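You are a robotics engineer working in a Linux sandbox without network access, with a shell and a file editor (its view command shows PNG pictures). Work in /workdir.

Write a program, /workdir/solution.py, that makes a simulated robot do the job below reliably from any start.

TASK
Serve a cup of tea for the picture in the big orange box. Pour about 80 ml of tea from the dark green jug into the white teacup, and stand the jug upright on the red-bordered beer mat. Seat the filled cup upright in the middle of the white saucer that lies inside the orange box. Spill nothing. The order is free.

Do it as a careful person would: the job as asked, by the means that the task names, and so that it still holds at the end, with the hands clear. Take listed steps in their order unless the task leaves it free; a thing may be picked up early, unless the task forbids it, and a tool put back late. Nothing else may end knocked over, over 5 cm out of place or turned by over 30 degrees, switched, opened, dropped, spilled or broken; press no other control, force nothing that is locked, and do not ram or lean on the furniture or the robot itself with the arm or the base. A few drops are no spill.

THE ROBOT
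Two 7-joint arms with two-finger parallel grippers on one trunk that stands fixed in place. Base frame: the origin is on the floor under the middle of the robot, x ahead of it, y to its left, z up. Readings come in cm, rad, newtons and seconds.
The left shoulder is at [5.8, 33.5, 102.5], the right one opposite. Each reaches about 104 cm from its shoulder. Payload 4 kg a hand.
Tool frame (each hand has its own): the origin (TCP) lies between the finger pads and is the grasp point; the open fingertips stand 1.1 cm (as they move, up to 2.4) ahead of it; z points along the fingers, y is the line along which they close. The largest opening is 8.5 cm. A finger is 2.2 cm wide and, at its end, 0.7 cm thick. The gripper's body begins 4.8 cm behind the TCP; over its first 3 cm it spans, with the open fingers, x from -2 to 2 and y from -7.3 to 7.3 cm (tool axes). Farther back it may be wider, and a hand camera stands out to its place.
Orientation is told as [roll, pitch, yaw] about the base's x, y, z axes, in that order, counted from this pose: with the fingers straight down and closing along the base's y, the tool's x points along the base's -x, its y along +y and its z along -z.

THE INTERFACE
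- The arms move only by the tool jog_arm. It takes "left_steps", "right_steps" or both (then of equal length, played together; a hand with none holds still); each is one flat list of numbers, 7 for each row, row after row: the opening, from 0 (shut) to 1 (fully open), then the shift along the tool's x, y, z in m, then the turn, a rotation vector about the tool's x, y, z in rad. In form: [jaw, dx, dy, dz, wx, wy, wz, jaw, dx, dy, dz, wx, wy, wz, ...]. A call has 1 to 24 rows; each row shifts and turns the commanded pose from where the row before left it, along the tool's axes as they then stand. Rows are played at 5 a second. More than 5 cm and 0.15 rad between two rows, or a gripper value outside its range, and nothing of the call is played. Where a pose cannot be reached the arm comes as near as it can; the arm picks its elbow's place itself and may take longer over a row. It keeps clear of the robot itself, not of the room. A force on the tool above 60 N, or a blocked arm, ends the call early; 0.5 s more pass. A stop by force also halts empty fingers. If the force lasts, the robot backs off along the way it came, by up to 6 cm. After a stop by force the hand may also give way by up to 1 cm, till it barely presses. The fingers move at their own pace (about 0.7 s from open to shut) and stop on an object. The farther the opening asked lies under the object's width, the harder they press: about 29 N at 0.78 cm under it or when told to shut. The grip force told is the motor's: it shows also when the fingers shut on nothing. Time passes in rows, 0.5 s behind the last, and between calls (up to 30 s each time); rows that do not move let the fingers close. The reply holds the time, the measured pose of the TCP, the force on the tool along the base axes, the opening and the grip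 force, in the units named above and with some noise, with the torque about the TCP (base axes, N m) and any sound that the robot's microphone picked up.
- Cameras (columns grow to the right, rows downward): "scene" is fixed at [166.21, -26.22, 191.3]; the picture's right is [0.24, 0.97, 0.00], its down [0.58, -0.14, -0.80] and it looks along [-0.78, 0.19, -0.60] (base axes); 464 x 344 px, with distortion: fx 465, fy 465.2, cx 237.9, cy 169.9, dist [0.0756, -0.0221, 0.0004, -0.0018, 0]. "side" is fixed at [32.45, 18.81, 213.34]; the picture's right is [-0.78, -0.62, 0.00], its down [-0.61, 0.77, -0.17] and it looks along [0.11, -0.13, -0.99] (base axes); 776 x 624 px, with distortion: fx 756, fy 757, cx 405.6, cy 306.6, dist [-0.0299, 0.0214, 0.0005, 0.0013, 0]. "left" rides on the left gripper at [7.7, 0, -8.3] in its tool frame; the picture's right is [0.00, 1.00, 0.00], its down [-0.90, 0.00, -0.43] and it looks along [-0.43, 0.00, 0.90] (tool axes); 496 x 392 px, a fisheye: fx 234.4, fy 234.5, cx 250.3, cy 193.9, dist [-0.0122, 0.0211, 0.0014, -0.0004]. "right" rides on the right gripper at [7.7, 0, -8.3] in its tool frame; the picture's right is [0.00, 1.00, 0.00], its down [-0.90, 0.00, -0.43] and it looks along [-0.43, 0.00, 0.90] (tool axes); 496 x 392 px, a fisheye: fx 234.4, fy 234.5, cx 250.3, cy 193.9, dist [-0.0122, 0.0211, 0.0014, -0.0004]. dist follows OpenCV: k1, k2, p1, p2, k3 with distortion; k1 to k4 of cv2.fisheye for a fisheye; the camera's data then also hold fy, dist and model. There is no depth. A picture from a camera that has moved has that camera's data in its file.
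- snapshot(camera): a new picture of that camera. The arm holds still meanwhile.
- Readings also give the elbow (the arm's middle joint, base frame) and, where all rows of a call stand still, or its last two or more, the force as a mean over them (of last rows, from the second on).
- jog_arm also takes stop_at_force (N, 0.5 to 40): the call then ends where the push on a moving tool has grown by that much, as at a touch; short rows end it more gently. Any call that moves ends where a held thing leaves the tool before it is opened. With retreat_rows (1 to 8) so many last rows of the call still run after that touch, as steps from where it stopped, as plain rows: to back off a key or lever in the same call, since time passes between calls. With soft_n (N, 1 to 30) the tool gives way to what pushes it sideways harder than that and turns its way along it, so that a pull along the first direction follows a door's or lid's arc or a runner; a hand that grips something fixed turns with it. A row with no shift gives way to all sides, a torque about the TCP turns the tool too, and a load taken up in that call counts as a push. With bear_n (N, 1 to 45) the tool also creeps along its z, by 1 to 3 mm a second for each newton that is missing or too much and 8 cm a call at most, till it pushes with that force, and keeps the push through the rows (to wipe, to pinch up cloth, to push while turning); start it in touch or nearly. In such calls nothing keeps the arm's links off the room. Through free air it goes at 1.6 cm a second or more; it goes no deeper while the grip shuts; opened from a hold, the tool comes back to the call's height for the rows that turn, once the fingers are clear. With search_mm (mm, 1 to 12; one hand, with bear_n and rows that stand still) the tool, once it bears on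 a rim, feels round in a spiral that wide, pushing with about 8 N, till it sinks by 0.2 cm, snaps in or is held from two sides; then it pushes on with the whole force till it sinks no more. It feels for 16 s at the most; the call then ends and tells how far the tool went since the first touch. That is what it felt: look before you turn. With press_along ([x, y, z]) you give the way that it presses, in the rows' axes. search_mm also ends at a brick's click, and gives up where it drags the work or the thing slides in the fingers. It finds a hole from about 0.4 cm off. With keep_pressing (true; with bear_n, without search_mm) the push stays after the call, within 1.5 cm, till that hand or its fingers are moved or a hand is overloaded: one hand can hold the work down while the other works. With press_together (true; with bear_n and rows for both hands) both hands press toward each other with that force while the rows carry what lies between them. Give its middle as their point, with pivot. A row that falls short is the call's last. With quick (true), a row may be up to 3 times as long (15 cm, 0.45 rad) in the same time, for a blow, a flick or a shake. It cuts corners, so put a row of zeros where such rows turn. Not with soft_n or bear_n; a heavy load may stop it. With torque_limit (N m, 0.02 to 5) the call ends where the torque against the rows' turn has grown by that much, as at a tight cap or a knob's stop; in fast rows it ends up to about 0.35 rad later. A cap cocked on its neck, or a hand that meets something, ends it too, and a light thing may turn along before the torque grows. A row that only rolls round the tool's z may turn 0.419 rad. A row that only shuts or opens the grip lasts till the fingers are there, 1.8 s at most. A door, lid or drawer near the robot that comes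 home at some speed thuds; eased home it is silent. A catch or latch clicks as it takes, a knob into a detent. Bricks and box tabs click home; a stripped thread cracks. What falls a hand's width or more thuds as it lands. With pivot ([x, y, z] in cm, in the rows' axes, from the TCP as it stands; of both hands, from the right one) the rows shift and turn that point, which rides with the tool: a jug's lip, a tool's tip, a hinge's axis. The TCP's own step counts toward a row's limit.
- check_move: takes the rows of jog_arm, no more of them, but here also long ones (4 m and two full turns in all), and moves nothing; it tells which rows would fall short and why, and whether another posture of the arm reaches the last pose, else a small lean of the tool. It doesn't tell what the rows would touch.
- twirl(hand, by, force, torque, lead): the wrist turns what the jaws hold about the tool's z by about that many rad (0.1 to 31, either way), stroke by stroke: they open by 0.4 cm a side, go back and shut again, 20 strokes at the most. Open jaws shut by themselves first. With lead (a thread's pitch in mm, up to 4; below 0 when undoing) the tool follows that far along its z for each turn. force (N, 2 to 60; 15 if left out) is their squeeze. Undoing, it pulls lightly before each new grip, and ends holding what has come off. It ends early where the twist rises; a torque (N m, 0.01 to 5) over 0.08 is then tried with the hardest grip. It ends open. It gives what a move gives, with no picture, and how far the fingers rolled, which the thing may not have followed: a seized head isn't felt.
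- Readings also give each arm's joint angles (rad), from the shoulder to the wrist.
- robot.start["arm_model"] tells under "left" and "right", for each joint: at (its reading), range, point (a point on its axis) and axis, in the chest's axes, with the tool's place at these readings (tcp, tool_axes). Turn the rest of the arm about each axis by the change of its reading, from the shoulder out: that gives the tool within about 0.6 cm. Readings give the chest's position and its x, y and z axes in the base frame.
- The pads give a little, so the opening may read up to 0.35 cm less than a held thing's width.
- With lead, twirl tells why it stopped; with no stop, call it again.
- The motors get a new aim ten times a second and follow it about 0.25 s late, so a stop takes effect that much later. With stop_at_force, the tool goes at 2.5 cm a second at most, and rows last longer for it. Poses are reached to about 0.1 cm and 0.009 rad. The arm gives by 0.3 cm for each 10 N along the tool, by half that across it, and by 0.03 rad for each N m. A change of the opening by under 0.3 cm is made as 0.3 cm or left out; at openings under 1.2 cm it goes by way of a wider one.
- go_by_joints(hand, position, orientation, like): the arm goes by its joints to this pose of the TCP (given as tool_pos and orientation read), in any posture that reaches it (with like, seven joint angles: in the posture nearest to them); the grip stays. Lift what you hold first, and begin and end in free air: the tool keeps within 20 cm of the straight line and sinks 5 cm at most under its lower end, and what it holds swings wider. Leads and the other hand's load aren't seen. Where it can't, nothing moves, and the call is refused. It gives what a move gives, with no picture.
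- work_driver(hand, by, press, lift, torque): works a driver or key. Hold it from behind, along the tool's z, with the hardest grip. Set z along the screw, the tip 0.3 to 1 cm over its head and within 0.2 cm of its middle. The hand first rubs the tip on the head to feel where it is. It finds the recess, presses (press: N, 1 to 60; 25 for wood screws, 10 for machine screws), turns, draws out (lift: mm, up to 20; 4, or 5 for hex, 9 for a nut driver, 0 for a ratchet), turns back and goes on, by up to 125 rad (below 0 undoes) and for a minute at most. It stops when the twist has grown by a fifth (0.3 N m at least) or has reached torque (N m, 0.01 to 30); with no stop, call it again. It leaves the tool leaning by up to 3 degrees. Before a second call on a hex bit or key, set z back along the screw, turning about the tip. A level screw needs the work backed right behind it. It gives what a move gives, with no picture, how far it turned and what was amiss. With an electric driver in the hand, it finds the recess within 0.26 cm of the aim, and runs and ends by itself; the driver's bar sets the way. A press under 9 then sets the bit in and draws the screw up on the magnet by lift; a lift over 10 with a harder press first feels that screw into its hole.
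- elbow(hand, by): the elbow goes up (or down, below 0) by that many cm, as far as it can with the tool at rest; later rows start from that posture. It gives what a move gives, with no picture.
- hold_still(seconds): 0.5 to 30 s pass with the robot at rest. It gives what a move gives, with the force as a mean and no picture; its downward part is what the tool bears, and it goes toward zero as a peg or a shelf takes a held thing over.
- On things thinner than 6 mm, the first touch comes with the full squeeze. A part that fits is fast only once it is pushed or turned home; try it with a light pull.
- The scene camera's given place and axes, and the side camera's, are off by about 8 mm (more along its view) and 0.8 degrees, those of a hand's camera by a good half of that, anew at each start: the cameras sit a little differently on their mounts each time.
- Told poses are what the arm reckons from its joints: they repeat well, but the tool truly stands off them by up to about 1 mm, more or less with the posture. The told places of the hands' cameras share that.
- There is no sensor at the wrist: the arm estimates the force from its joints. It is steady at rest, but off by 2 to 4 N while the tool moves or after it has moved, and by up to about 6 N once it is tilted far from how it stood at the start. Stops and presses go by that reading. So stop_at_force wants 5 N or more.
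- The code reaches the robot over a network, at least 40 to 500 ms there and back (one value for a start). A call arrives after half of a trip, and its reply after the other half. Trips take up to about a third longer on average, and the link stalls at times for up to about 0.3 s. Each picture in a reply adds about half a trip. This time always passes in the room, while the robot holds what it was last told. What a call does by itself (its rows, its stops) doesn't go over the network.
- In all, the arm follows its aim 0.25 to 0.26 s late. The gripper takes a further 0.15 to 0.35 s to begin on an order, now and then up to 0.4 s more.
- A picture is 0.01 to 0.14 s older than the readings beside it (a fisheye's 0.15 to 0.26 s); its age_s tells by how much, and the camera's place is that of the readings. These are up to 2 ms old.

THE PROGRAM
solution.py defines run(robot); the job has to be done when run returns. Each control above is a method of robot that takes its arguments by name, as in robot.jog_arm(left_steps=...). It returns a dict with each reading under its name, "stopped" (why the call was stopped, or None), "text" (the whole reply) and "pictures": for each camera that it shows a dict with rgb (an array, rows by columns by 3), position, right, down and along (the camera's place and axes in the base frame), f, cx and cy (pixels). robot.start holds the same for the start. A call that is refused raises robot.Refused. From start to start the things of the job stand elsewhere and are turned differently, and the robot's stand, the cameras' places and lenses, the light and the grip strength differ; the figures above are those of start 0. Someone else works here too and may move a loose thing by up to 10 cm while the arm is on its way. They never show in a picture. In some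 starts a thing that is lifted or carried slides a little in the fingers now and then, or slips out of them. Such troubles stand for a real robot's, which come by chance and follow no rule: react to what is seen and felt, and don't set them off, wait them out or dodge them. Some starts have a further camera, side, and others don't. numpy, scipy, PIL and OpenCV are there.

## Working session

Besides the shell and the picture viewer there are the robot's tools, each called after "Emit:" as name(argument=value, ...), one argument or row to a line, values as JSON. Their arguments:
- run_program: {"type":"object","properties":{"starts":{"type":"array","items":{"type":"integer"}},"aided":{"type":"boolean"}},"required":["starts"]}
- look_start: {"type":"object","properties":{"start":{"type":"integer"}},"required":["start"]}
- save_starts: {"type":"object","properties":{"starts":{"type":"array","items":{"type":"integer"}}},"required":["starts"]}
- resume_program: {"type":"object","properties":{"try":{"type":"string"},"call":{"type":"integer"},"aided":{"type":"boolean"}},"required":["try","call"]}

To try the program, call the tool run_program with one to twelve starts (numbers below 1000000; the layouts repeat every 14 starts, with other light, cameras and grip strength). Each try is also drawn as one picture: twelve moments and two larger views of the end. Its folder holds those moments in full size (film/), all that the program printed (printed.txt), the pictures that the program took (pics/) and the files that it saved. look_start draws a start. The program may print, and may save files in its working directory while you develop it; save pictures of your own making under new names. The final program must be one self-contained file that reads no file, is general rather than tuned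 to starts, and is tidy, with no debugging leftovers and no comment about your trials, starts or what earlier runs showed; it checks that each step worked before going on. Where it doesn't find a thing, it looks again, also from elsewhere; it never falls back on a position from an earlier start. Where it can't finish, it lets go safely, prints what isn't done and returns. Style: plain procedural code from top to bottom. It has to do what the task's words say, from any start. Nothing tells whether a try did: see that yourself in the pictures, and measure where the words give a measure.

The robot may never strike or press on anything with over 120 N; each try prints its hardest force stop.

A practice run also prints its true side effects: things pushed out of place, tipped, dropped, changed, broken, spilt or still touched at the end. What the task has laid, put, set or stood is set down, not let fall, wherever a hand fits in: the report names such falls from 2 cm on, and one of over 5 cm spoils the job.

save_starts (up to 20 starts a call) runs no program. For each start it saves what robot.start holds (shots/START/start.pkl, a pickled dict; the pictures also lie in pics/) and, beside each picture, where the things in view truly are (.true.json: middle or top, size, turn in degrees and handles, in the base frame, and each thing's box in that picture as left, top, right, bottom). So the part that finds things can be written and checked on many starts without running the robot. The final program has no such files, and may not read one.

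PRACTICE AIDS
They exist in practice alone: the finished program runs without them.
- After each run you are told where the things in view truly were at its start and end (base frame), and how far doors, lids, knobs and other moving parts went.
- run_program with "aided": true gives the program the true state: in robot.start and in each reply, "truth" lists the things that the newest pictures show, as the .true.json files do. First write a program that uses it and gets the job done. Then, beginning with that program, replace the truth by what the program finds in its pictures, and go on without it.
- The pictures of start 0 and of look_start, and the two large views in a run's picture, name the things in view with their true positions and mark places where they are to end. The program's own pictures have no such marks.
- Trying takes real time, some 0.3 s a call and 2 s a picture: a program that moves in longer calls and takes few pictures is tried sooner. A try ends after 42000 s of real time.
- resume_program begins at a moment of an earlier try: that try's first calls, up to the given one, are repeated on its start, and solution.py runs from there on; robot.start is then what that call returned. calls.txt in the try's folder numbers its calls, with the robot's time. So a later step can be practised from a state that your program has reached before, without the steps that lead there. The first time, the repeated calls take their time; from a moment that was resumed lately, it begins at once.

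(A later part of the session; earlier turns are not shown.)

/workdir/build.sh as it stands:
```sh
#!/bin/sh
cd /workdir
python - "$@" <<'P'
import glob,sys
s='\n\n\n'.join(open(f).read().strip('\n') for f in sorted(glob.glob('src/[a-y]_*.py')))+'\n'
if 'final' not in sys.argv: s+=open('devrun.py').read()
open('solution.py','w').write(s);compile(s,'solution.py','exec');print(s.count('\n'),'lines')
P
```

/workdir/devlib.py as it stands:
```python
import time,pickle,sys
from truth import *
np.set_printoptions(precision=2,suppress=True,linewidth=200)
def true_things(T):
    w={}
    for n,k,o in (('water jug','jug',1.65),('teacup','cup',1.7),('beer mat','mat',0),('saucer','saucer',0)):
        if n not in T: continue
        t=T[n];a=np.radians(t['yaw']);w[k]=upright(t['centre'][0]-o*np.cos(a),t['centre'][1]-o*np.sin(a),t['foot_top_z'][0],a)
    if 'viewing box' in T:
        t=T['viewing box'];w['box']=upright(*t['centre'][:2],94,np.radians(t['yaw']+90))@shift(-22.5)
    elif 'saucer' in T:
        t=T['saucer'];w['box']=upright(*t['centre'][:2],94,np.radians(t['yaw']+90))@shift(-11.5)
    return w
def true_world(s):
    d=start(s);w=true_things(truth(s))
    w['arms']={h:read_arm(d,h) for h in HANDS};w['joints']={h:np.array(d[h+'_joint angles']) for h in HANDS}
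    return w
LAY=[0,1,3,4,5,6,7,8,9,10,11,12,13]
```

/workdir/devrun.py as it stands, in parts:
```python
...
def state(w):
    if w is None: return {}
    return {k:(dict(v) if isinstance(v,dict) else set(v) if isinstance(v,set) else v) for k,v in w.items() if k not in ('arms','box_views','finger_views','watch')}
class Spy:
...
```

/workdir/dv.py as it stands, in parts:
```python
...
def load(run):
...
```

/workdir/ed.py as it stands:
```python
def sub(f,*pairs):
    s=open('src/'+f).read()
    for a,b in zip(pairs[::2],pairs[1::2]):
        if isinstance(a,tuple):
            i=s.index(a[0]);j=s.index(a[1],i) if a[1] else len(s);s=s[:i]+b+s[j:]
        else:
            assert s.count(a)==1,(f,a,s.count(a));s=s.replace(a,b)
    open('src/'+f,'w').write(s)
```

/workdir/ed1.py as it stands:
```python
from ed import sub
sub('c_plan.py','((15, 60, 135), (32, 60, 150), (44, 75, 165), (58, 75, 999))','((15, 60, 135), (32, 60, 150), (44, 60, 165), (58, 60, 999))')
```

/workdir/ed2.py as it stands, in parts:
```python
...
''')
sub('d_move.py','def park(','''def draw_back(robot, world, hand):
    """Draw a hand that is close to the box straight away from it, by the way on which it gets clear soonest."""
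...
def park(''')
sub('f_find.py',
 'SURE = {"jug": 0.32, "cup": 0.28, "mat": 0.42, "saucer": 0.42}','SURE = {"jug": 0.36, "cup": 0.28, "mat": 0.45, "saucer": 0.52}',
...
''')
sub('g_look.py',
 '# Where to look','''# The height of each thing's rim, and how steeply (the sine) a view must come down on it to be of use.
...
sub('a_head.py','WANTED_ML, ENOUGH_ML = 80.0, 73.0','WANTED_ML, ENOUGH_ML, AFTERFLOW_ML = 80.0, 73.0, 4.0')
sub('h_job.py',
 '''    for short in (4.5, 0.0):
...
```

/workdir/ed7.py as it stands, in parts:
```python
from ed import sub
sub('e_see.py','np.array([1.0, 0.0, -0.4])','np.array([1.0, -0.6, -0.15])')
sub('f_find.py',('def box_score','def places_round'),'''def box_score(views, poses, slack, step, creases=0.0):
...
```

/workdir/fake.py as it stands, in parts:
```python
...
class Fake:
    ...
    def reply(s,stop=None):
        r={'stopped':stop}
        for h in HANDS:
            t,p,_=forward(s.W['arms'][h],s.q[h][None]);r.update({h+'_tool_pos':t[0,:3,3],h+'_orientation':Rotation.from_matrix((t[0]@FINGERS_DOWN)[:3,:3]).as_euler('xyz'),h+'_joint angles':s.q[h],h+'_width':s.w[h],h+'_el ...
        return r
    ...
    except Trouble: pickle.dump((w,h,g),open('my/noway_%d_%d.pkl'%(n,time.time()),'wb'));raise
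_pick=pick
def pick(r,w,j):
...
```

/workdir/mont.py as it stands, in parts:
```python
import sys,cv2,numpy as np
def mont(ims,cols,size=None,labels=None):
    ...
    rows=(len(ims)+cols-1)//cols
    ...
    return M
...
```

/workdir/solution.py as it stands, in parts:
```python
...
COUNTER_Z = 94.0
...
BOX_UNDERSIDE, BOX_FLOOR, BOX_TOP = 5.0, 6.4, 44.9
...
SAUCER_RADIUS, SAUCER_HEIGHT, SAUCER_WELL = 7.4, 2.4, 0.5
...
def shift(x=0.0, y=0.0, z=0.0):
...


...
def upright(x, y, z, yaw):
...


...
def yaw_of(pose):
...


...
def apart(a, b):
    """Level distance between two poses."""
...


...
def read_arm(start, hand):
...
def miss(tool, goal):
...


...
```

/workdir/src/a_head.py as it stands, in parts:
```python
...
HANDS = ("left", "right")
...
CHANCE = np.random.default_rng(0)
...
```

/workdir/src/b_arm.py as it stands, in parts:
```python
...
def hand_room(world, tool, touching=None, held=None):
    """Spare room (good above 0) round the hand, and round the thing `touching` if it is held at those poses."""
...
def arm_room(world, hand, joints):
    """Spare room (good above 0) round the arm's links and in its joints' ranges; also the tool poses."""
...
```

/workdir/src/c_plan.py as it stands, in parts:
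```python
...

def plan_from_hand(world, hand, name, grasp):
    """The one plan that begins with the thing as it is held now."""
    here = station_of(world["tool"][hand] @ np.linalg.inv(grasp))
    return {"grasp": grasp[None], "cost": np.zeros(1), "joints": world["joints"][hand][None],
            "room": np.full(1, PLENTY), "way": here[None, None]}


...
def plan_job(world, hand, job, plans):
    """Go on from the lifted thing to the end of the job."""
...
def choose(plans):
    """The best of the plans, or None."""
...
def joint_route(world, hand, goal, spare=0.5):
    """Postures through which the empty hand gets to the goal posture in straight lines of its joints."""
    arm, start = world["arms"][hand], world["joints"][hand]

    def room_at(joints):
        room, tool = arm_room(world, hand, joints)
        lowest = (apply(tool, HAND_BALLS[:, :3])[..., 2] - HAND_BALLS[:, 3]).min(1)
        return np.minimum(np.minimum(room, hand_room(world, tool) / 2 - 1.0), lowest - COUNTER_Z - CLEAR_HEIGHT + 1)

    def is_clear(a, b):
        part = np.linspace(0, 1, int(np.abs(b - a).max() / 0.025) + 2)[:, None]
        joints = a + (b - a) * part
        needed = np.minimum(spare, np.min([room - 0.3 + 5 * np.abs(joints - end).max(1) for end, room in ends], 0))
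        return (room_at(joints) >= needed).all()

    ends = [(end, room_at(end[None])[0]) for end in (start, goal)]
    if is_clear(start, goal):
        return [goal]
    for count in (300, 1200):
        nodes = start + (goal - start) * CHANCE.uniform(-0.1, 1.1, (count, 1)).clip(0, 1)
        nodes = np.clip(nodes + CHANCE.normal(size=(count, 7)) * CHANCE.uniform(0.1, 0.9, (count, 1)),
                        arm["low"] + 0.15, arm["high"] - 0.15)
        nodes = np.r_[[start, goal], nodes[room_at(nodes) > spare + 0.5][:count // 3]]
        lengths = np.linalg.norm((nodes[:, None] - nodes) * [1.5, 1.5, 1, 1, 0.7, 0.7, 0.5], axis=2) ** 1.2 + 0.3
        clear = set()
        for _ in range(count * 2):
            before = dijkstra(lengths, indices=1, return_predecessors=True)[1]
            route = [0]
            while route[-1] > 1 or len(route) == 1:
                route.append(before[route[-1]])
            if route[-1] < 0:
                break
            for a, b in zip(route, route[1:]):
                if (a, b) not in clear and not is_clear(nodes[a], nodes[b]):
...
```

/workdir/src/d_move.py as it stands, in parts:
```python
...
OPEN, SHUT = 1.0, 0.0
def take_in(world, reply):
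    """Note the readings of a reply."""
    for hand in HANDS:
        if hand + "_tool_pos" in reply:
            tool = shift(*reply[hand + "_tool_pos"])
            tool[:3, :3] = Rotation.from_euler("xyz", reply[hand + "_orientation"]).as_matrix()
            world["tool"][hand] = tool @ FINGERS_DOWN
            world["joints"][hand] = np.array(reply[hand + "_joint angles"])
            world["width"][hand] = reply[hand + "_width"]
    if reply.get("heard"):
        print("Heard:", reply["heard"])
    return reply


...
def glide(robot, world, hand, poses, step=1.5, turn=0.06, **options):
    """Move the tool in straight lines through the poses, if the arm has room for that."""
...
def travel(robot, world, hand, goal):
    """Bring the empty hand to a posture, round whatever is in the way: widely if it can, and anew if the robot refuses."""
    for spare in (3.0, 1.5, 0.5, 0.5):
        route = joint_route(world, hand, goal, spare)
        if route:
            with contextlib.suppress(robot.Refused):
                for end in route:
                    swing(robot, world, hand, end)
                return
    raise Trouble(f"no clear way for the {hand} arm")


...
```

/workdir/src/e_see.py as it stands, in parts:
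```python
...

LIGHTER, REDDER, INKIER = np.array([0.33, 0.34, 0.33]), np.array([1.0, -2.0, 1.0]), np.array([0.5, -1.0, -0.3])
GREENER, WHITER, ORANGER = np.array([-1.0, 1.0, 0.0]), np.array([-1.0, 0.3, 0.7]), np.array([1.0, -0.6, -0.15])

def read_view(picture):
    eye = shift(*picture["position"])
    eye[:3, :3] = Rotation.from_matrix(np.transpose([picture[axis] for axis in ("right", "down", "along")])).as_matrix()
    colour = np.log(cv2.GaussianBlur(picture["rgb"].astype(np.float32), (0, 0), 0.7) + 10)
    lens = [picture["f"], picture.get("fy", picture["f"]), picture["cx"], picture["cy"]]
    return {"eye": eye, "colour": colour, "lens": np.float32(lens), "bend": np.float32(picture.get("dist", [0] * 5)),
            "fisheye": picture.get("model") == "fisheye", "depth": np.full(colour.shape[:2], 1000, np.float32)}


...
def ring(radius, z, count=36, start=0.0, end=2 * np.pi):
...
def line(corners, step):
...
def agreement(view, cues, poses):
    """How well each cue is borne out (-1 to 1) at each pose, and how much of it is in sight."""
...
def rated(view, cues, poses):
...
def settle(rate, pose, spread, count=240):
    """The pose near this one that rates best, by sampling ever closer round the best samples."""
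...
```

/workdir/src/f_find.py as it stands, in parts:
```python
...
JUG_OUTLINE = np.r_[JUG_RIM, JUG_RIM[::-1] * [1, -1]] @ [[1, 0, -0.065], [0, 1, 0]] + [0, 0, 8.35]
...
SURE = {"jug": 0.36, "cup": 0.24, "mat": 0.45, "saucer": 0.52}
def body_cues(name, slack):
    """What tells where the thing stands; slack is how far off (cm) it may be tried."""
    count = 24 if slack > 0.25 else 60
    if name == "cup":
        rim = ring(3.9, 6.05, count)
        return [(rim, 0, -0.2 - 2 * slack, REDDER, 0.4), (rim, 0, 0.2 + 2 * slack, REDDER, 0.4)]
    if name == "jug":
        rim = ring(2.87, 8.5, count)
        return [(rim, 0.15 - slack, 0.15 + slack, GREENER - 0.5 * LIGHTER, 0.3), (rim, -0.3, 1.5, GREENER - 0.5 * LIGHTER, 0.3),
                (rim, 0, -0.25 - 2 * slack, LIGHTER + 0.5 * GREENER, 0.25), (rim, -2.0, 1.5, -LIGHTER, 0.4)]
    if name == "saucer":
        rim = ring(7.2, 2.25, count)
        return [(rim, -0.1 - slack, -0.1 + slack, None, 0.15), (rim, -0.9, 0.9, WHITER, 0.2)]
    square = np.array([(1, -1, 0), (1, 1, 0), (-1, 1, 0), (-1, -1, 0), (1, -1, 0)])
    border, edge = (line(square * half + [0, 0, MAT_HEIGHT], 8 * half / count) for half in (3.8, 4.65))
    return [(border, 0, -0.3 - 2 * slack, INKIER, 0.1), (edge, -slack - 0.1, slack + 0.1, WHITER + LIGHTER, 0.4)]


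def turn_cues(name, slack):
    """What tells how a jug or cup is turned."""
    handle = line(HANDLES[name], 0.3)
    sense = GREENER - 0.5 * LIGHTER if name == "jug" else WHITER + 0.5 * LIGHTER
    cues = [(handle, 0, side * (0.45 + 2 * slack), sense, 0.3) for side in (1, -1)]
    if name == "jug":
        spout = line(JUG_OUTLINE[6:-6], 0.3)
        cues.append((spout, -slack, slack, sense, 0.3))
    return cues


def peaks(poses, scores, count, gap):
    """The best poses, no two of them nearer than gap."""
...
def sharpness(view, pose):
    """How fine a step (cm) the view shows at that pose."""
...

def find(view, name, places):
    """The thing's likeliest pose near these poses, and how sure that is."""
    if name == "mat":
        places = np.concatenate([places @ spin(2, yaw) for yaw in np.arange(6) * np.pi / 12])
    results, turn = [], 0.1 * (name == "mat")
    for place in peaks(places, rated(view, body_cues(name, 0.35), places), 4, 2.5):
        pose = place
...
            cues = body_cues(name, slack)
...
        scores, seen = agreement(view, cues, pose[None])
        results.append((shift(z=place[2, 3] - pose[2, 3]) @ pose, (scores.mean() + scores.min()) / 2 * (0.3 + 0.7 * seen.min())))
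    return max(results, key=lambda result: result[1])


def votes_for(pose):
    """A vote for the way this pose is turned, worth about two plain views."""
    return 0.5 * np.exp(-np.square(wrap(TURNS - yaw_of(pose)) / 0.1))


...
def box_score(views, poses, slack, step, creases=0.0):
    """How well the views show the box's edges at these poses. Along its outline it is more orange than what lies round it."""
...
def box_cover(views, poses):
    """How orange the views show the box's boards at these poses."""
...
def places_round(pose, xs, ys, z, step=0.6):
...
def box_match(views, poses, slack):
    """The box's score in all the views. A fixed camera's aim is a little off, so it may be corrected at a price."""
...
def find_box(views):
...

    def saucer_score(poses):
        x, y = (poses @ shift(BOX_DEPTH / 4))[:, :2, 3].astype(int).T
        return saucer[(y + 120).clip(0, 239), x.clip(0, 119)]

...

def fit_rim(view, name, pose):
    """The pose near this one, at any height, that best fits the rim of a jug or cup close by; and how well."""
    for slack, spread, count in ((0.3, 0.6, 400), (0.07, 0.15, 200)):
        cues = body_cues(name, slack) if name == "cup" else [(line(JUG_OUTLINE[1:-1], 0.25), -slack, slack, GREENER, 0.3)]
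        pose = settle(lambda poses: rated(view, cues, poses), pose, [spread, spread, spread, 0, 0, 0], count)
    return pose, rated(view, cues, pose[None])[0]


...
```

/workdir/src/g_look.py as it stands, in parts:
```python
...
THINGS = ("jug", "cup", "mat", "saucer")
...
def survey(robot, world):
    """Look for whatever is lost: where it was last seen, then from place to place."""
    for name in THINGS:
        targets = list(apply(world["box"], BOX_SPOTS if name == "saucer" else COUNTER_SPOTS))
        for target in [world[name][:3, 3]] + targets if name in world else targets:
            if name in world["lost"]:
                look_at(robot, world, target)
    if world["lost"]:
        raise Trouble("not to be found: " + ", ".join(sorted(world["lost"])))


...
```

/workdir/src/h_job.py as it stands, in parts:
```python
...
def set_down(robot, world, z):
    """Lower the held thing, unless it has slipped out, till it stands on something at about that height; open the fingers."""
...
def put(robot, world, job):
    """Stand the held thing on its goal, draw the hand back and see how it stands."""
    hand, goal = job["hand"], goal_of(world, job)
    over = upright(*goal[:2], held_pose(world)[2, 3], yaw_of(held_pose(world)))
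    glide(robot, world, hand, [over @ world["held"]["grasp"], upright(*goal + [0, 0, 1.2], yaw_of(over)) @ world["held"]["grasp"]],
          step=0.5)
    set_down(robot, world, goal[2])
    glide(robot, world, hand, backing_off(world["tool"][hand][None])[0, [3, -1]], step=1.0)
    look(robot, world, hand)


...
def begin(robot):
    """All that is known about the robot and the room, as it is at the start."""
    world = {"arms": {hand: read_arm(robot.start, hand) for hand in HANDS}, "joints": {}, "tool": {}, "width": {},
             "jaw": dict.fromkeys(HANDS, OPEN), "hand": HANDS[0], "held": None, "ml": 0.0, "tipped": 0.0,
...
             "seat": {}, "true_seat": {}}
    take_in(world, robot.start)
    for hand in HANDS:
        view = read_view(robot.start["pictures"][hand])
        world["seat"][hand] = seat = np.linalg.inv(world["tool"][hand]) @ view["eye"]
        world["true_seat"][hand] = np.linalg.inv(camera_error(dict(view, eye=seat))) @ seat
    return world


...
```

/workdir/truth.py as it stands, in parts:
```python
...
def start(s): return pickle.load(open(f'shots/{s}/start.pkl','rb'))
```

```bash
cd /workdir && export OMP_NUM_THREADS=1; rm my/noway*; python - <<'E'
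from ed import sub
sub('c_plan.py',('        nodes = np.clip(nodes + CHANCE.normal(size=(count, 7))','        nodes = np.r_[[start, goal]'),'''        scatter = CHANCE.uniform(0.1, 0.9, (count, 1))
        nodes[::6], scatter[::6] = CHANCE.choice(world["visited"][hand][-24:], count // 6), scatter[::6] ** 2 / 6
        nodes = np.clip(nodes + CHANCE.normal(size=(count, 7)) * scatter, arm["low"] + 0.15, arm["high"] - 0.15)
''','''    """Postures through which the empty hand gets to the goal posture in straight lines of its joints."""''','''    """Postures through which the empty hand gets to the goal posture in straight lines of its joints.

    They are sought round the straight line, and round the way by which the arm came.
    """''')
sub('d_move.py','(3.0, 1.5, 0.5, 0.5)','(3.0, 1.5, 0.5, -0.4)','''            world["width"][hand] = reply[hand + "_width"]
''','''            world["width"][hand] = reply[hand + "_width"]
            if all(np.abs(world["joints"][hand] - last).max() > 0.05 for last in world["visited"][hand][-1:]):
                world["visited"][hand].append(world["joints"][hand])
''')
sub('h_job.py','"seat": {}, "true_seat": {}}','"visited": {hand: [] for hand in HANDS}, "seat": {}, "true_seat": {}}')
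s=open('devrun.py').read().replace("'finger_views'","'visited'");open('devrun.py','w').write(s)
s=open('fake.py').read().replace("_pick=pick","""_jr=joint_route
def joint_route(w,h,g,sp):
    r=_jr(w,h,g,sp)
    if r and sp<1: print('{sp%.1f}'%sp)
    return r
_pick=pick""");open('fake.py','w').write(s)
E
export SLIP=0.02; (timeout 570 python fake.py 0 2 .3 11 1 11 1 4 13 9 > /tmp/a.txt 2>&1 & timeout 570 python fake.py 1 2 .3 1 11 1 11 1 7 > /tmp/b.txt 2>&1; wait); ls my/noway*;  cat /tmp/a.txt /tmp/b.txt | sed 's/ | \[[^]]*\]//g; s/Trouble: [a-z]* hand was stopped: left tool/SLIP/g; s/left move jug. | //g' | cut -c1-260
```

```text
my/noway_1_1798964935.pkl
my/noway_1_1798964939.pkl
my/noway_1_1798964970.pkl
11 left pour jug. | SLIP | left pour jug. | left serve cup. | Done, with about 76 ml of tea in cup. t=290 cpu=24 low 0.1 jug 0.2 cup 0.2 ('do_job/put/glide/play', 'left', array([ 1.24,  0.58,  0.18,  1.48,  0.92,  0.15, -1.11]), 246)
1 left pour jug. | SLIP | SLIP | left pour jug. | SLIP | left pour jug. | right serve cup. | {sp0.5} | Done, with about 76 ml of tea in cup. t=499 cpu=50 low -2.3 jug 0.1 cup 0.2 ('locate_box/draw_back/glide/play', 'right', array([ 0.77,  0.22,  1.92,  1.63,  
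11 left pour jug. | SLIP | left pour jug. | SLIP | SLIP | left serve cup. | Done, with about 76 ml of tea in cup. t=427 cpu=47 low -0.3 jug 0.1 cup 0.1 ('do_job/carry/glide/play', 'left', array([ 1.61,  0.38,  0.46,  1.77,  1.23,  0.19, -1.54]), 374)
1 left pour jug. | SLIP | SLIP | left pour jug. | SLIP | left pour jug. | left serve cup. | Trouble: no clear way for left arm | Trouble: no clear way for left arm | Done, with about 76 ml of tea in cup. t=418 cpu=92 low -2.3 jug 0.1 cup 0.3 ('locate_box/draw_
4 right pour jug. | {sp0.5} | SLIP | right move jug. | SLIP | right move jug. | right serve cup. | Done, with about 76 ml of tea in cup. t=485 cpu=77 low -0.8 jug 0.3 cup 0.1 ('let_go/glide/play', 'right', array([ 1.4 ,  1.  ,  1.86,  1.4 , -0.53,  2.04, -1.77
13 right move cup. | right pour jug. | SLIP | right move jug. | right serve cup. | Done, with about 76 ml of tea in cup. t=434 cpu=61 low -0.9 jug 0.3 cup 0.1 ('survey/look_at/travel/travel/swing', 'left', array([ 0.94,  0.57,  0.09,  0.52, -0.06,  2.05,  2.25
9 left move cup. | SLIP | left pour jug. | SLIP | left pour jug. | left serve cup. | Done, with about 76 ml of tea in cup. t=385 cpu=24 low 0.2 jug 0.2 cup 0.4 ('survey/look_at/take_turn/park/travel/travel/swing', 'right', array([ 0.9 ,  0.5 ,  0.08,  0.65, -0
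1 left pour jug. | SLIP | SLIP | left pour jug. | SLIP | left serve cup. | {sp0.5} | Done, with about 76 ml of tea in cup. t=378 cpu=32 low -2.3 jug 0.1 cup 0.1 ('locate_box/draw_back/glide/play', 'right', array([ 0.77,  0.22,  1.92,  1.63,  2.94, -1.59,  1.16
11 left pour jug. | SLIP | left pour jug. | left serve cup. | {sp0.5} | Done, with about 76 ml of tea in cup. t=303 cpu=29 low 0.5 jug 0.1 cup 0.3 ('locate_box/draw_back/glide/play', 'right', array([-0.8 , -0.  ,  0.04,  1.6 , -0.  ,  1.55, -2.31]), 1)
1 left pour jug. | SLIP | SLIP | left pour jug. | SLIP | left pour jug. | right serve cup. | Done, with about 76 ml of tea in cup. t=527 cpu=33 low -2.3 jug 0.1 cup 0.1 ('locate_box/draw_back/glide/play', 'right', array([ 0.77,  0.22,  1.92,  1.63,  2.94, -1.5
11 left pour jug. | SLIP | left pour jug. | left serve cup. | {sp0.5} | Done, with about 76 ml of tea in cup. t=283 cpu=24 low 0.1 jug 0.1 cup 0.3 ('do_job/carry/glide/play', 'left', array([ 0.96,  0.61, -0.27,  1.38, -1.93, -0.37,  1.92]), 231)
1 left pour jug. | SLIP | SLIP | left pour jug. | SLIP | left serve cup. | Trouble: no clear way for left arm | {sp-0.4} | Done, with about 76 ml of tea in cup. t=378 cpu=75 low -2.3 jug 0.1 cup 0.1 ('locate_box/draw_back/glide/play', 'right', array([ 0.77,  0
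7 left pour jug. | SLIP | left pour jug. | SLIP | left pour jug. | right serve cup. | Done, with about 76 ml of tea in cup. t=391 cpu=26 low 3.0 jug 0.2 cup 0.0 ('do_job/carry/swing', 'right', array([ 1.41,  0.05, -0.01,  1.79,  0.8 ,  1.1 , -1.48]), 309)
```

```bash
cd /workdir && export OMP_NUM_THREADS=1; cat > u8.py <<'E'
exec(open('dv.py').read())
for f in sorted(glob.glob('my/noway*'))[::2]:
    w,h,g=pickle.load(open(f,'rb'));q=np.array(w['visited'][h][-20:]);r,t=arm_room(w,h,q)
    print(np.c_[q,r,hand_room(w,t),(np.linalg.inv(w['box'])@t)[:,:3,3]].round(1))
    t0=time.time();print([len(joint_route(w,h,g,s) or []) for s in (-.8,-.8)],time.time()-t0,flush=True)
E
timeout 550 python u8.py
```

```text
[[ -0.    0.7  -0.    1.1   1.3  -0.7  -0.5   4.2  28.7  57.7  52.8  36.2]
 [ -0.1   0.8  -0.1   1.    1.7  -1.1  -0.8   3.8  21.   49.8  45.8  30. ]
 [ -0.2   0.8  -0.2   0.9   2.1  -1.5  -1.    3.4  21.4  38.9  46.3  21. ]
 [ -0.3   0.9  -0.3   0.8   2.5  -1.9  -1.2   2.9  26.8  27.9  54.3  13.5]
 [ -0.3   0.9  -0.3   0.9   2.5  -1.8  -1.1   2.6  16.5  28.2  54.3   9.6]
 [ -0.2   0.9  -0.3   1.1   2.5  -1.6  -1.1   2.9  16.   26.4  50.    6.7]
 [ -0.2   0.9  -0.3   1.2   2.4  -1.5  -1.    2.6   9.   25.   46.3   4.3]
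 [ -0.2   0.8  -0.3   1.1   2.4  -1.7  -1.2   3.6  18.4  24.6  46.5  14.6]
 [ -0.2   0.5  -0.3   1.4   2.4  -1.6  -1.2   5.   12.5  13.5  43.1  19.7]
 [ -0.1   0.3  -0.4   1.7   2.3  -1.6  -1.1   5.8   5.7   1.   39.   20.8]
 [  0.1   0.1  -0.3   2.    2.1  -1.4  -1.1   6.1   3.3 -10.   34.6  19.2]
 [  0.3  -0.   -0.3   2.2   2.   -1.1  -1.2   6.1   5.3 -15.8  29.8  17.4]
 [  0.5  -0.1  -0.4   2.2   1.8  -0.7  -1.3   5.4   5.8 -16.5  24.1  16.5]
 [  0.7  -0.   -0.4   2.2   1.6  -0.3  -1.4   2.8   4.9 -13.9  18.6  17. ]
 [  0.9   0.1  -0.4   2.    1.5   0.   -1.5   2.4   3.9  -9.   14.1  17.3]
 [  1.1   0.2  -0.3   1.9   1.4   0.3  -1.4   2.9   3.2  -2.6  10.   17.8]
 [  1.1   0.4  -0.2   1.6   1.3   0.4  -1.4   3.5   3.5   4.3   5.3  17. ]
 [  1.2   0.6  -0.1   1.4   1.2   0.5  -1.4   1.8  -3.5  11.    0.3  14.6]
 [  1.2   0.6  -0.    1.4   1.2   0.4  -1.5   2.1  -5.9  11.    0.2  12.4]
 [  1.3   0.4  -0.    1.6   1.2   0.5  -1.5   2.9   5.    5.    6.2  16.8]]
[0, 4] 13.373669147491455
[[ 0.3  0.1  0.1  1.8  1.   0.1 -0.5  6.  28.  38.2 61.5 25.1]
 [ 0.4  0.   0.3  2.1  1.2 -0.2 -0.8  6.1 25.6 30.1 56.7 19.9]
 [ 0.4 -0.1  0.4  2.3  1.5 -0.5 -1.1  2.9 18.5 17.6 51.1 13.5]
 [ 0.4  0.   0.4  2.4  1.2 -0.6 -0.8  1.3 19.2 17.7 51.8  9.6]
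 [ 0.5  0.2  0.4  2.4  1.  -0.7 -0.6  2.3 17.  21.4 48.9  6.7]
 [ 0.5  0.3  0.4  2.3  0.9 -0.7 -0.6  3.4  9.  24.1 46.2  4.3]
 [ 0.5  0.3  0.4  2.3  0.9 -0.6 -0.6  3.8 14.9 24.1 46.2  5.8]
 [ 0.5  0.1  0.3  2.1  1.4 -0.4 -1.2  6.  14.6 24.3 45.9 14.6]
 [ 0.6 -0.1  0.2  2.3  1.3 -0.1 -1.2  4.4 10.  15.9 43.  16.4]
 [ 0.8 -0.3  0.   2.4  1.3  0.2 -1.4  2.7  7.   8.  41.5 17. ]
 [ 0.9 -0.3 -0.1  2.4  1.2  0.4 -1.4  2.   4.5  1.5 39.9 17.2]
 [ 1.1 -0.4 -0.3  2.4  1.1  0.5 -1.5  2.   5.4 -3.5 38.  17.3]
 [ 1.1 -0.3 -0.3  2.4  1.1  0.5 -1.5  2.5  7.2 -7.2 35.2 17.5]
 [ 1.1 -0.3 -0.4  2.3  1.1  0.5 -1.5  4.1  4.1 -9.7 30.3 18.4]
 [ 1.1 -0.1 -0.4  2.1  1.2  0.5 -1.5  2.2  2.6 -9.5 22.9 19.9]
 [ 1.1  0.1 -0.3  1.9  1.2  0.5 -1.5  2.4  2.4 -5.4 14.3 20.4]
 [ 1.1  0.4 -0.3  1.7  1.3  0.4 -1.4  3.3  4.3  2.5  6.4 18.6]
 [ 1.2  0.6 -0.1  1.4  1.2  0.5 -1.4  1.7 -3.6 11.   0.3 14.6]
 [ 1.2  0.6 -0.   1.4  1.2  0.4 -1.5  2.  -6.8 10.9  0.3 12.4]
 [ 1.3  0.4 -0.   1.6  1.2  0.5 -1.5  2.9  5.   4.9  6.3 16.8]]
[5, 5] 1.3675615787506104
```

```bash
cd /workdir && export OMP_NUM_THREADS=1; python - <<'E'
from ed import sub
sub('c_plan.py',('        scatter = CHANCE.uniform(0.1, 0.9, (count, 1))','        clear = set()'),'''        nodes = np.clip(nodes + CHANCE.normal(size=(count, 7)) * CHANCE.uniform(0.1, 0.9, (count, 1)),
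                        arm["low"] + 0.15, arm["high"] - 0.15)
        nodes = np.r_[[start, goal], visited[room_at(visited) > spare], nodes[room_at(nodes) > spare + 0.5][:count // 3]]
        lengths = np.linalg.norm((nodes[:, None] - nodes) * [1.5, 1.5, 1, 1, 0.7, 0.7, 0.5], axis=2) ** 1.2 + 0.3
''','    for count in (300, 1200):\n        nodes = start','    visited = np.array(world["visited"][hand][-16:-1] or [start])\n    for count, tries in ((300, 600), (60, 600), (1200, 2000)):\n        nodes = start','for _ in range(count * 2):','for _ in range(tries):','and round the way by which','and on the way by which')
sub('d_move.py','(3.0, 1.5, 0.5, -0.4)','(3.0, 1.5, 0.5, -0.2, -0.8)')
s=open('u8.py').read().replace("    print(np.c_","    #print(np.c_").replace("(-.8,-.8)","(-.2,-.2,-.8,-.8,-.8)").replace("[::2]","");open('u8.py','w').write(s)
E
timeout 550 python u8.py
```

```text
[5, 5, 5, 3, 3] 6.561193466186523
[5, 5, 3, 3, 3] 3.373408555984497
[6, 6, 5, 5, 5] 3.8588500022888184
```

```bash
cd /workdir && rm -f my/noway*; ./build.sh final && python - <<'E'
import ast,re,collections
s=open('solution.py').read();t=ast.parse(s)
names=collections.Counter(n.id for n in ast.walk(t) if isinstance(n,ast.Name) and isinstance(n.ctx,ast.Load))
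for n in t.body:
    d=[n.name] if hasattr(n,'name') else [x.id for tt in getattr(n,'targets',[]) for x in ast.walk(tt) if isinstance(x,ast.Name)]
    for k in d:
        if not names[k]: print('unused',k)
    if isinstance(n,ast.FunctionDef):
        used={x.id for x in ast.walk(n) if isinstance(x,ast.Name) and isinstance(x.ctx,ast.Load)}
        un=[a.arg for a in n.args.args if a.arg not in used]+[x.id for x in ast.walk(n) if isinstance(x,ast.Name) and isinstance(x.ctx,ast.Store) and x.id not in used and x.id!='_']
        if un: print(n.name,un)
print([(i+1,len(l)) for i,l in enumerate(s.split('\n')) if len(l)>120].__len__())
for i,l in enumerate(s.split('\n')):
    if len(l)>120: print(i+1,l)
E
```

```text
1601 lines
plan_from_hand ['name']
unused run
30
328             choices += [(off, lean, 5.6 - lean / 80, min(lean / 50, 0.6), 0.8) for lean in (10, 30, 45) for off in range(-45, 46, 15)]
364         plans["room"] = np.minimum(np.minimum(plans["room"], room), np.minimum(12 - 20 * jump, 10 - 20 * miss(tool, goal)))
641     options = [(apart(spot, world[name]) + 8 * (name == "jug"), name, spot) for name, beside in (("cup", "jug"), ("jug", "cup"))
672     plans = {"tools": tools, "joints": np.tile(world["joints"][hand], (9, 1)), "room": np.zeros(9), "cost": np.hypot(x, y)[:, 0]}
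714         nodes = np.r_[[start, goal], visited[room_at(visited) > spare], nodes[room_at(nodes) > spare + 0.5][:count // 3]]
791     count = int(np.ceil(max(np.abs(end - begin).max() / 0.5, 20 * np.linalg.norm(np.diff(places, axis=0), axis=1).max() / 18)))
803     """Bring the empty hand to a posture, round whatever is in the way: widely if it can, and anew if the robot refuses."""
987         return [(rim, 0.15 - slack, 0.15 + slack, GREENER - 0.5 * LIGHTER, 0.3), (rim, -0.3, 1.5, GREENER - 0.5 * LIGHTER, 0.3),
1029         for slack, spread in ((0.24, [0.5, 0.5, 0.3, 0, 0, turn]), (sharpness(view, pose), [0.1, 0.1, 0.15, 0, 0, turn / 3])):
1031             pose = settle(lambda poses: rated(view, cues, poses) - 0.1 * (poses[:, 2, 3] - place[2, 3]) ** 2, pose, spread, 100)
1033         results.append((shift(z=place[2, 3] - pose[2, 3]) @ pose, (scores.mean() + scores.min()) / 2 * (0.3 + 0.7 * seen.min())))
1061     """How well the views show the box's edges at these poses. Along its outline it is more orange than what lies round it."""
1107     saucer = sum(cv2.dilate(rated(view, body_cues("saucer", 0.45), floor).reshape(240, 120), np.ones((13, 13))).clip(0.25)
1117     found = np.array([settle(lambda trials: box_match(views, trials, 1.5) + box_cover(views, trials), pose, [3, 3, 0, 0, 0, 0.06], 50)
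1118                       for pose in peaks(poses, box_score(views, poses, 3.5, 7.0) + box_cover(views, poses) + saucer_score(poses), 10, 6.0)])
1120     return settle(lambda trials: box_match(views, trials, 0.8), found[scores.argmax()], [1, 1, 0, 0, 0, 0.02], 80), scores.max()
1124     """The box's pose near this one that fits these close views, and that keeps near the rough one where they tell little."""
1126         return box_score(views, poses, 0.4, 3.0) - 0.015 * apart(poses, rough) ** 2 - 40 * yaw_of(np.linalg.inv(rough) @ poses) ** 2
1134         cues = body_cues(name, slack) if name == "cup" else [(line(JUG_OUTLINE[1:-1], 0.25), -slack, slack, GREENER, 0.3)]
1140     """The tea (ml) by how far under the rim it darkens the cup's far wall; None unless both its edge and its tint are plain."""
1187             seen = settle(lambda poses: box_score([fixed["scene"]], poses, 1.0, 3.0), box, [1.5, 1.5, 0, 0, 0, 0.02], 80)
1236     """Where the thing may stand, and how sure a find there must be: where it stood, round there, and if lost, anywhere."""
1243         yield places_round(world["box"], (3, 36), (-20, 20), COUNTER_Z + BOX_FLOOR + SAUCER_WELL * (name == "cup")), SURE[name]
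1307     """Allow for a small slide of the held thing. The cup's is seen; the jug tapers, so the opening tells of its slide."""
1382         if name in world["lost"] or apart(world[name], planned) > 1.1 or abs(yaw_of(np.linalg.inv(planned) @ world[name])) > 0.25:
1399     """Whether a thing that is held at this pose can be set straight down: beside the box, where the counter is known to be."""
1432             plan = choose(plan_job(dict(world, margin=-0.7), hand, job, plan_from_hand(world, hand, job["thing"], held["grasp"])))
1487     """Lower the held thing, unless it has slipped out, till it stands on something at about that height; open the fingers."""
1504     glide(robot, world, hand, [over @ world["held"]["grasp"], upright(*goal + [0, 0, 1.2], yaw_of(over)) @ world["held"]["grasp"]],
1546              "lost": {"box", *THINGS}, "doubt": {}, "votes": {}, "fixed_cameras": sorted(set(robot.start["pictures"]) - set(HANDS)),
```

```bash
cd /workdir && python - <<'E'
from ed import sub
sub('c_plan.py',
'min(lean / 50, 0.6), 0.8) for lean in (10, 30, 45) for off in range(-45, 46, 15)]','min(lean / 50, 0.6), 0.8)\n                        for lean in (10, 30, 45) for off in range(-45, 46, 15)]',
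'np.minimum(np.minimum(plans["room"], room), np.minimum(12 - 20 * jump, 10 - 20 * miss(tool, goal)))','np.min([plans["room"], room, 12 - 20 * jump, 10 - 20 * miss(tool, goal)], 0)',
'name, spot) for name, beside in (("cup", "jug"), ("jug", "cup"))\n','name, spot)\n               for name, beside in (("cup", "jug"), ("jug", "cup"))\n',
'(9, 1)), "room": np.zeros(9), "cost"','(9, 1)), "room": np.zeros(9),\n             "cost"',
'        nodes = np.r_[[start, goal], visited[room_at(visited) > spare], nodes[room_at(nodes) > spare + 0.5][:count // 3]]\n','        nodes = nodes[room_at(nodes) > spare + 0.5][:count // 3]\n        nodes = np.r_[[start, goal], visited[room_at(visited) > spare], nodes]\n',
'def plan_from_hand(world, hand, name, grasp)','def plan_from_hand(world, hand, grasp)')
sub('d_move.py','    count = int(np.ceil(max(np.abs(end - begin).max() / 0.5, 20 * np.linalg.norm(np.diff(places, axis=0), axis=1).max() / 18)))\n','    sweep = 20 * np.linalg.norm(np.diff(places, axis=0), axis=1).max()\n    count = int(np.ceil(max(np.abs(end - begin).max() / 0.5, sweep / 18)))\n',
'round whatever is in the way: widely if it can, and anew if the robot refuses."""','round whatever is in the way: widely if it can, and anew if refused."""')
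sub('f_find.py',
('        rim = ring(2.87, 8.5, count)','    if name == "saucer"'),'''        rim = ring(2.87, 8.5, count)
        return [(rim, 0.15 - slack, 0.15 + slack, DARK_GREEN, 0.3), (rim, -0.3, 1.5, DARK_GREEN, 0.3),
                (rim, 0, -0.25 - 2 * slack, LIGHTER + 0.5 * GREENER, 0.25), (rim, -2.0, 1.5, -LIGHTER, 0.4)]
''','sense = GREENER - 0.5 * LIGHTER if name','sense = DARK_GREEN if name',
('    results, turn = [], 0.1','def votes_for'),'''    starts = peaks(places, rated(view, body_cues(name, 0.35), places), 4, 2.5)
    return max((fit_thing(view, name, place) for place in starts), key=lambda result: result[1])


''','def find(view','''def fit_thing(view, name, place):
    """The thing's likeliest pose near this one, and how sure that is. The camera's height may be a little off."""
    pose, turn = place, 0.1 * (name == "mat")
    rough, fine = [0.5, 0.5, 0.3, 0, 0, turn], [0.1, 0.1, 0.15, 0, 0, turn / 3]
    for slack, scatter in ((0.24, rough), (sharpness(view, place), fine)):
        cues = body_cues(name, slack)
        pose = settle(lambda poses: rated(view, cues, poses) - 0.1 * (poses - place)[:, 2, 3] ** 2, pose, scatter, 100)
    scores, seen = agreement(view, cues, pose[None])
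    return shift(z=place[2, 3] - pose[2, 3]) @ pose, (scores.mean() + scores.min()) / 2 * (0.3 + 0.7 * seen.min())


def find(view''',
'"""How well the views show the box\'s edges at these poses. Along its outline it is more orange than what lies round it."""','"""How well the views show the box\'s edges at these poses. It is more orange than what lies round its outline."""',
('    saucer = sum(cv2.dilate','    def saucer_score'),'''    maps = [rated(view, body_cues("saucer", 0.45), floor).reshape(240, 120) for view in views]
    saucer = sum(cv2.dilate(scores, np.ones((13, 13))).clip(0.25) - 0.25 for scores in maps)

''',
('    found = np.array([settle(lambda trials','def fit_rim'),'''    rough = peaks(poses, box_score(views, poses, 3.5, 7.0) + box_cover(views, poses) + saucer_score(poses), 10, 6.0)
    found = np.array([settle(lambda trials: box_match(views, trials, 1.5) + box_cover(views, trials),
                             pose, [3, 3, 0, 0, 0, 0.06], 50) for pose in rough])
    scores = box_match(views, found, 1.5) + 3 * saucer_score(found) + box_cover(views, found)
    best = settle(lambda trials: box_match(views, trials, 0.8), found[scores.argmax()], [1, 1, 0, 0, 0, 0.02], 80)
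    return best, scores.max()


def fit_box(views, pose, rough):
    """The box's pose near this one that fits these close views; it keeps near the rough one where they tell little."""
    def rate(poses):
        strayed = 0.015 * apart(poses, rough) ** 2 + 40 * yaw_of(np.linalg.inv(rough) @ poses) ** 2
        return box_score(views, poses, 0.4, 3.0) - strayed

    return settle(rate, pose, [1.5, 1.5, 0, 0, 0, 0.03], 160)


''',
('    for slack, spread, count in ((0.3, 0.6, 400)','    return pose, rated(view, cues, pose[None])[0]'),'''    jug_rim = line(JUG_OUTLINE[1:-1], 0.25)
    for slack, scatter, count in ((0.3, 0.6, 400), (0.07, 0.15, 200)):
        cues = body_cues(name, slack) if name == "cup" else [(jug_rim, -slack, slack, GREENER, 0.3)]
        pose = settle(lambda poses: rated(view, cues, poses), pose, [scatter] * 3 + [0] * 3, count)
''','''"""The tea (ml) by how far under the rim it darkens the cup's far wall; None unless both its edge and its tint are plain."""''','''"""The tea (ml) by how far under the rim it darkens the cup's far wall; None unless its edge and tint are plain."""''')
sub('e_see.py',('LIGHTER, REDDER, INKIER =','\n\ndef read_view'),'''LIGHTER, WHITER, INKIER = np.array([(0.33, 0.34, 0.33), (-1.0, 0.3, 0.7), (0.5, -1.0, -0.3)])
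REDDER, GREENER, ORANGER = np.array([(1.0, -2.0, 1.0), (-1.0, 1.0, 0.0), (1.0, -0.6, -0.15)])
DARK_GREEN = GREENER - 0.5 * LIGHTER
''')
sub('g_look.py','''poses, 1.0, 3.0), box, [1.5, 1.5, 0, 0, 0, 0.02], 80)''','''poses, 1.0, 3.0),
                          box, [1.5, 1.5, 0, 0, 0, 0.02], 80)''',
'"""Where the thing may stand, and how sure a find there must be: where it stood, round there, and if lost, anywhere."""','"""Where the thing may stand (where it stood, round there, if lost anywhere) and how sure a find there must be."""',
'''        yield places_round(world["box"], (3, 36), (-20, 20), COUNTER_Z + BOX_FLOOR + SAUCER_WELL * (name == "cup")), SURE[name]''','''        z = COUNTER_Z + BOX_FLOOR + SAUCER_WELL * (name == "cup")
        yield places_round(world["box"], (3, 36), (-20, 20), z), SURE[name]''',
"The cup's is seen; the jug tapers, so the opening tells of its slide.","The cup's is seen; the jug tapers, so the opening tells of it.")
sub('h_job.py','''        if name in world["lost"] or apart(world[name], planned) > 1.1 or abs(yaw_of(np.linalg.inv(planned) @ world[name])) > 0.25:
''','''        turned = abs(yaw_of(np.linalg.inv(planned) @ world[name]))
        if name in world["lost"] or apart(world[name], planned) > 1.1 or turned > 0.25:
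''','"""Whether a thing that is held at this pose can be set straight down: beside the box, where the counter is known to be."""','"""Whether a thing held at this pose can be set straight down: beside the box, where the counter is known to be."""',
'''            plan = choose(plan_job(dict(world, margin=-0.7), hand, job, plan_from_hand(world, hand, job["thing"], held["grasp"])))''','''            plan = choose(plan_job(dict(world, margin=-0.7), hand, job, plan_from_hand(world, hand, held["grasp"])))''',
'"""Lower the held thing, unless it has slipped out, till it stands on something at about that height; open the fingers."""','"""Lower the held thing, unless it has slipped out, till it stands at about that height, and open the fingers."""',
('    glide(robot, world, hand, [over @ world["held"]["grasp"]','    set_down(robot, world, goal[2])'),'''    low = upright(*goal + [0, 0, 1.2], yaw_of(over))
    glide(robot, world, hand, [over, low] @ world["held"]["grasp"], step=0.5)
''',('    world = {"arms"','    take_in(world, robot.start)'),'''    world = {"arms": {hand: read_arm(robot.start, hand) for hand in HANDS}, "visited": {hand: [] for hand in HANDS},
             "joints": {}, "tool": {}, "width": {}, "jaw": dict.fromkeys(HANDS, OPEN), "hand": HANDS[0],
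             "fixed_cameras": sorted(set(robot.start["pictures"]) - set(HANDS)), "seat": {}, "true_seat": {},
             "lost": {"box", *THINGS}, "doubt": {}, "votes": {}, "held": None, "ml": 0.0, "tipped": 0.0}
''')
E
./build.sh final; awk 'length>120{print NR": "length}' solution.py; export OMP_NUM_THREADS=1; (timeout 500 python fake.py 0 1 .3 3 8 11 | cut -c1-200) & python r1.py 021_start233 021_start237 | cut -c1-170; cat k6.py | head -12; wait
```

```text
1618 lines
3 left pour jug. | [h-156 l26 r1.2] | right serve cup. | [h165 l44 r1.0] | Done, with about 76 ml of tea in cup. t=311 cpu=7 low 0.8 jug 0.0 cup 0.2 ('survey/look_at/travel/travel/swing', 'left', arra
8 left pour jug. | [h-167 l32 r2.6] | left serve cup. | [h-165 l44 r1.0D] | Done, with about 76 ml of tea in cup. t=270 cpu=10 low 0.1 jug 0.1 cup 0.3 ('survey/look_at/take_turn/park/travel/travel/swi
11 left pour jug. | [h-168 l26 r3.2] | left serve cup. | [h0 l58 r0.9D] | {sp0.5} | Done, with about 76 ml of tea in cup. t=255 cpu=20 low 0.5 jug 0.1 cup 0.2 ('locate_box/draw_back/glide/play', 'righ
   26 survey/look_at/look_round cup err 0.1 yaw 138 doubt 46
021_start233 {'jug': (7, 0.1), 'cup': (31, 0.17), 'mat': (7, 0.39), 'saucer': (4, 0.39)} 0.2 s/look
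021_start237 {'jug': (18, 0.2), 'cup': (33, 0.15), 'mat': (36, 0.19), 'saucer': (4, 0.12)} 0.2 s/look
exec(open('v6.py').read().split('for s in map')[0])
import os
R=[]
for s in sorted(int(x) for x in os.listdir('shots'))[int(sys.argv[1])::2]:
    W=true_things(truth(s));t=time.time()
    if 'box' not in W or s%14==2: continue
    V=views(s)
    def err(P): D=np.linalg.inv(W['box'])@P@shift(0,28);return np.array([D[0,3],D[1,3]-28,np.degrees(yaw_of(D))])
    for cams in (('scene','left','right','side'),('scene','left','right'))[1-('side' in V):]:
        P,sc=find_box([V[c] for c in cams]);F,*S=DEBUG[-1];R.append((s,len(cams),np.array([err(f) for f in F]),np.array(S),err(P),sc))
    pickle.dump(R,open('/tmp/k6_%s.pkl'%sys.argv[1],'wb'))
```

```bash
cd /workdir && ./build.sh && cp -r src src_bak5
```

```text
1657 lines
```

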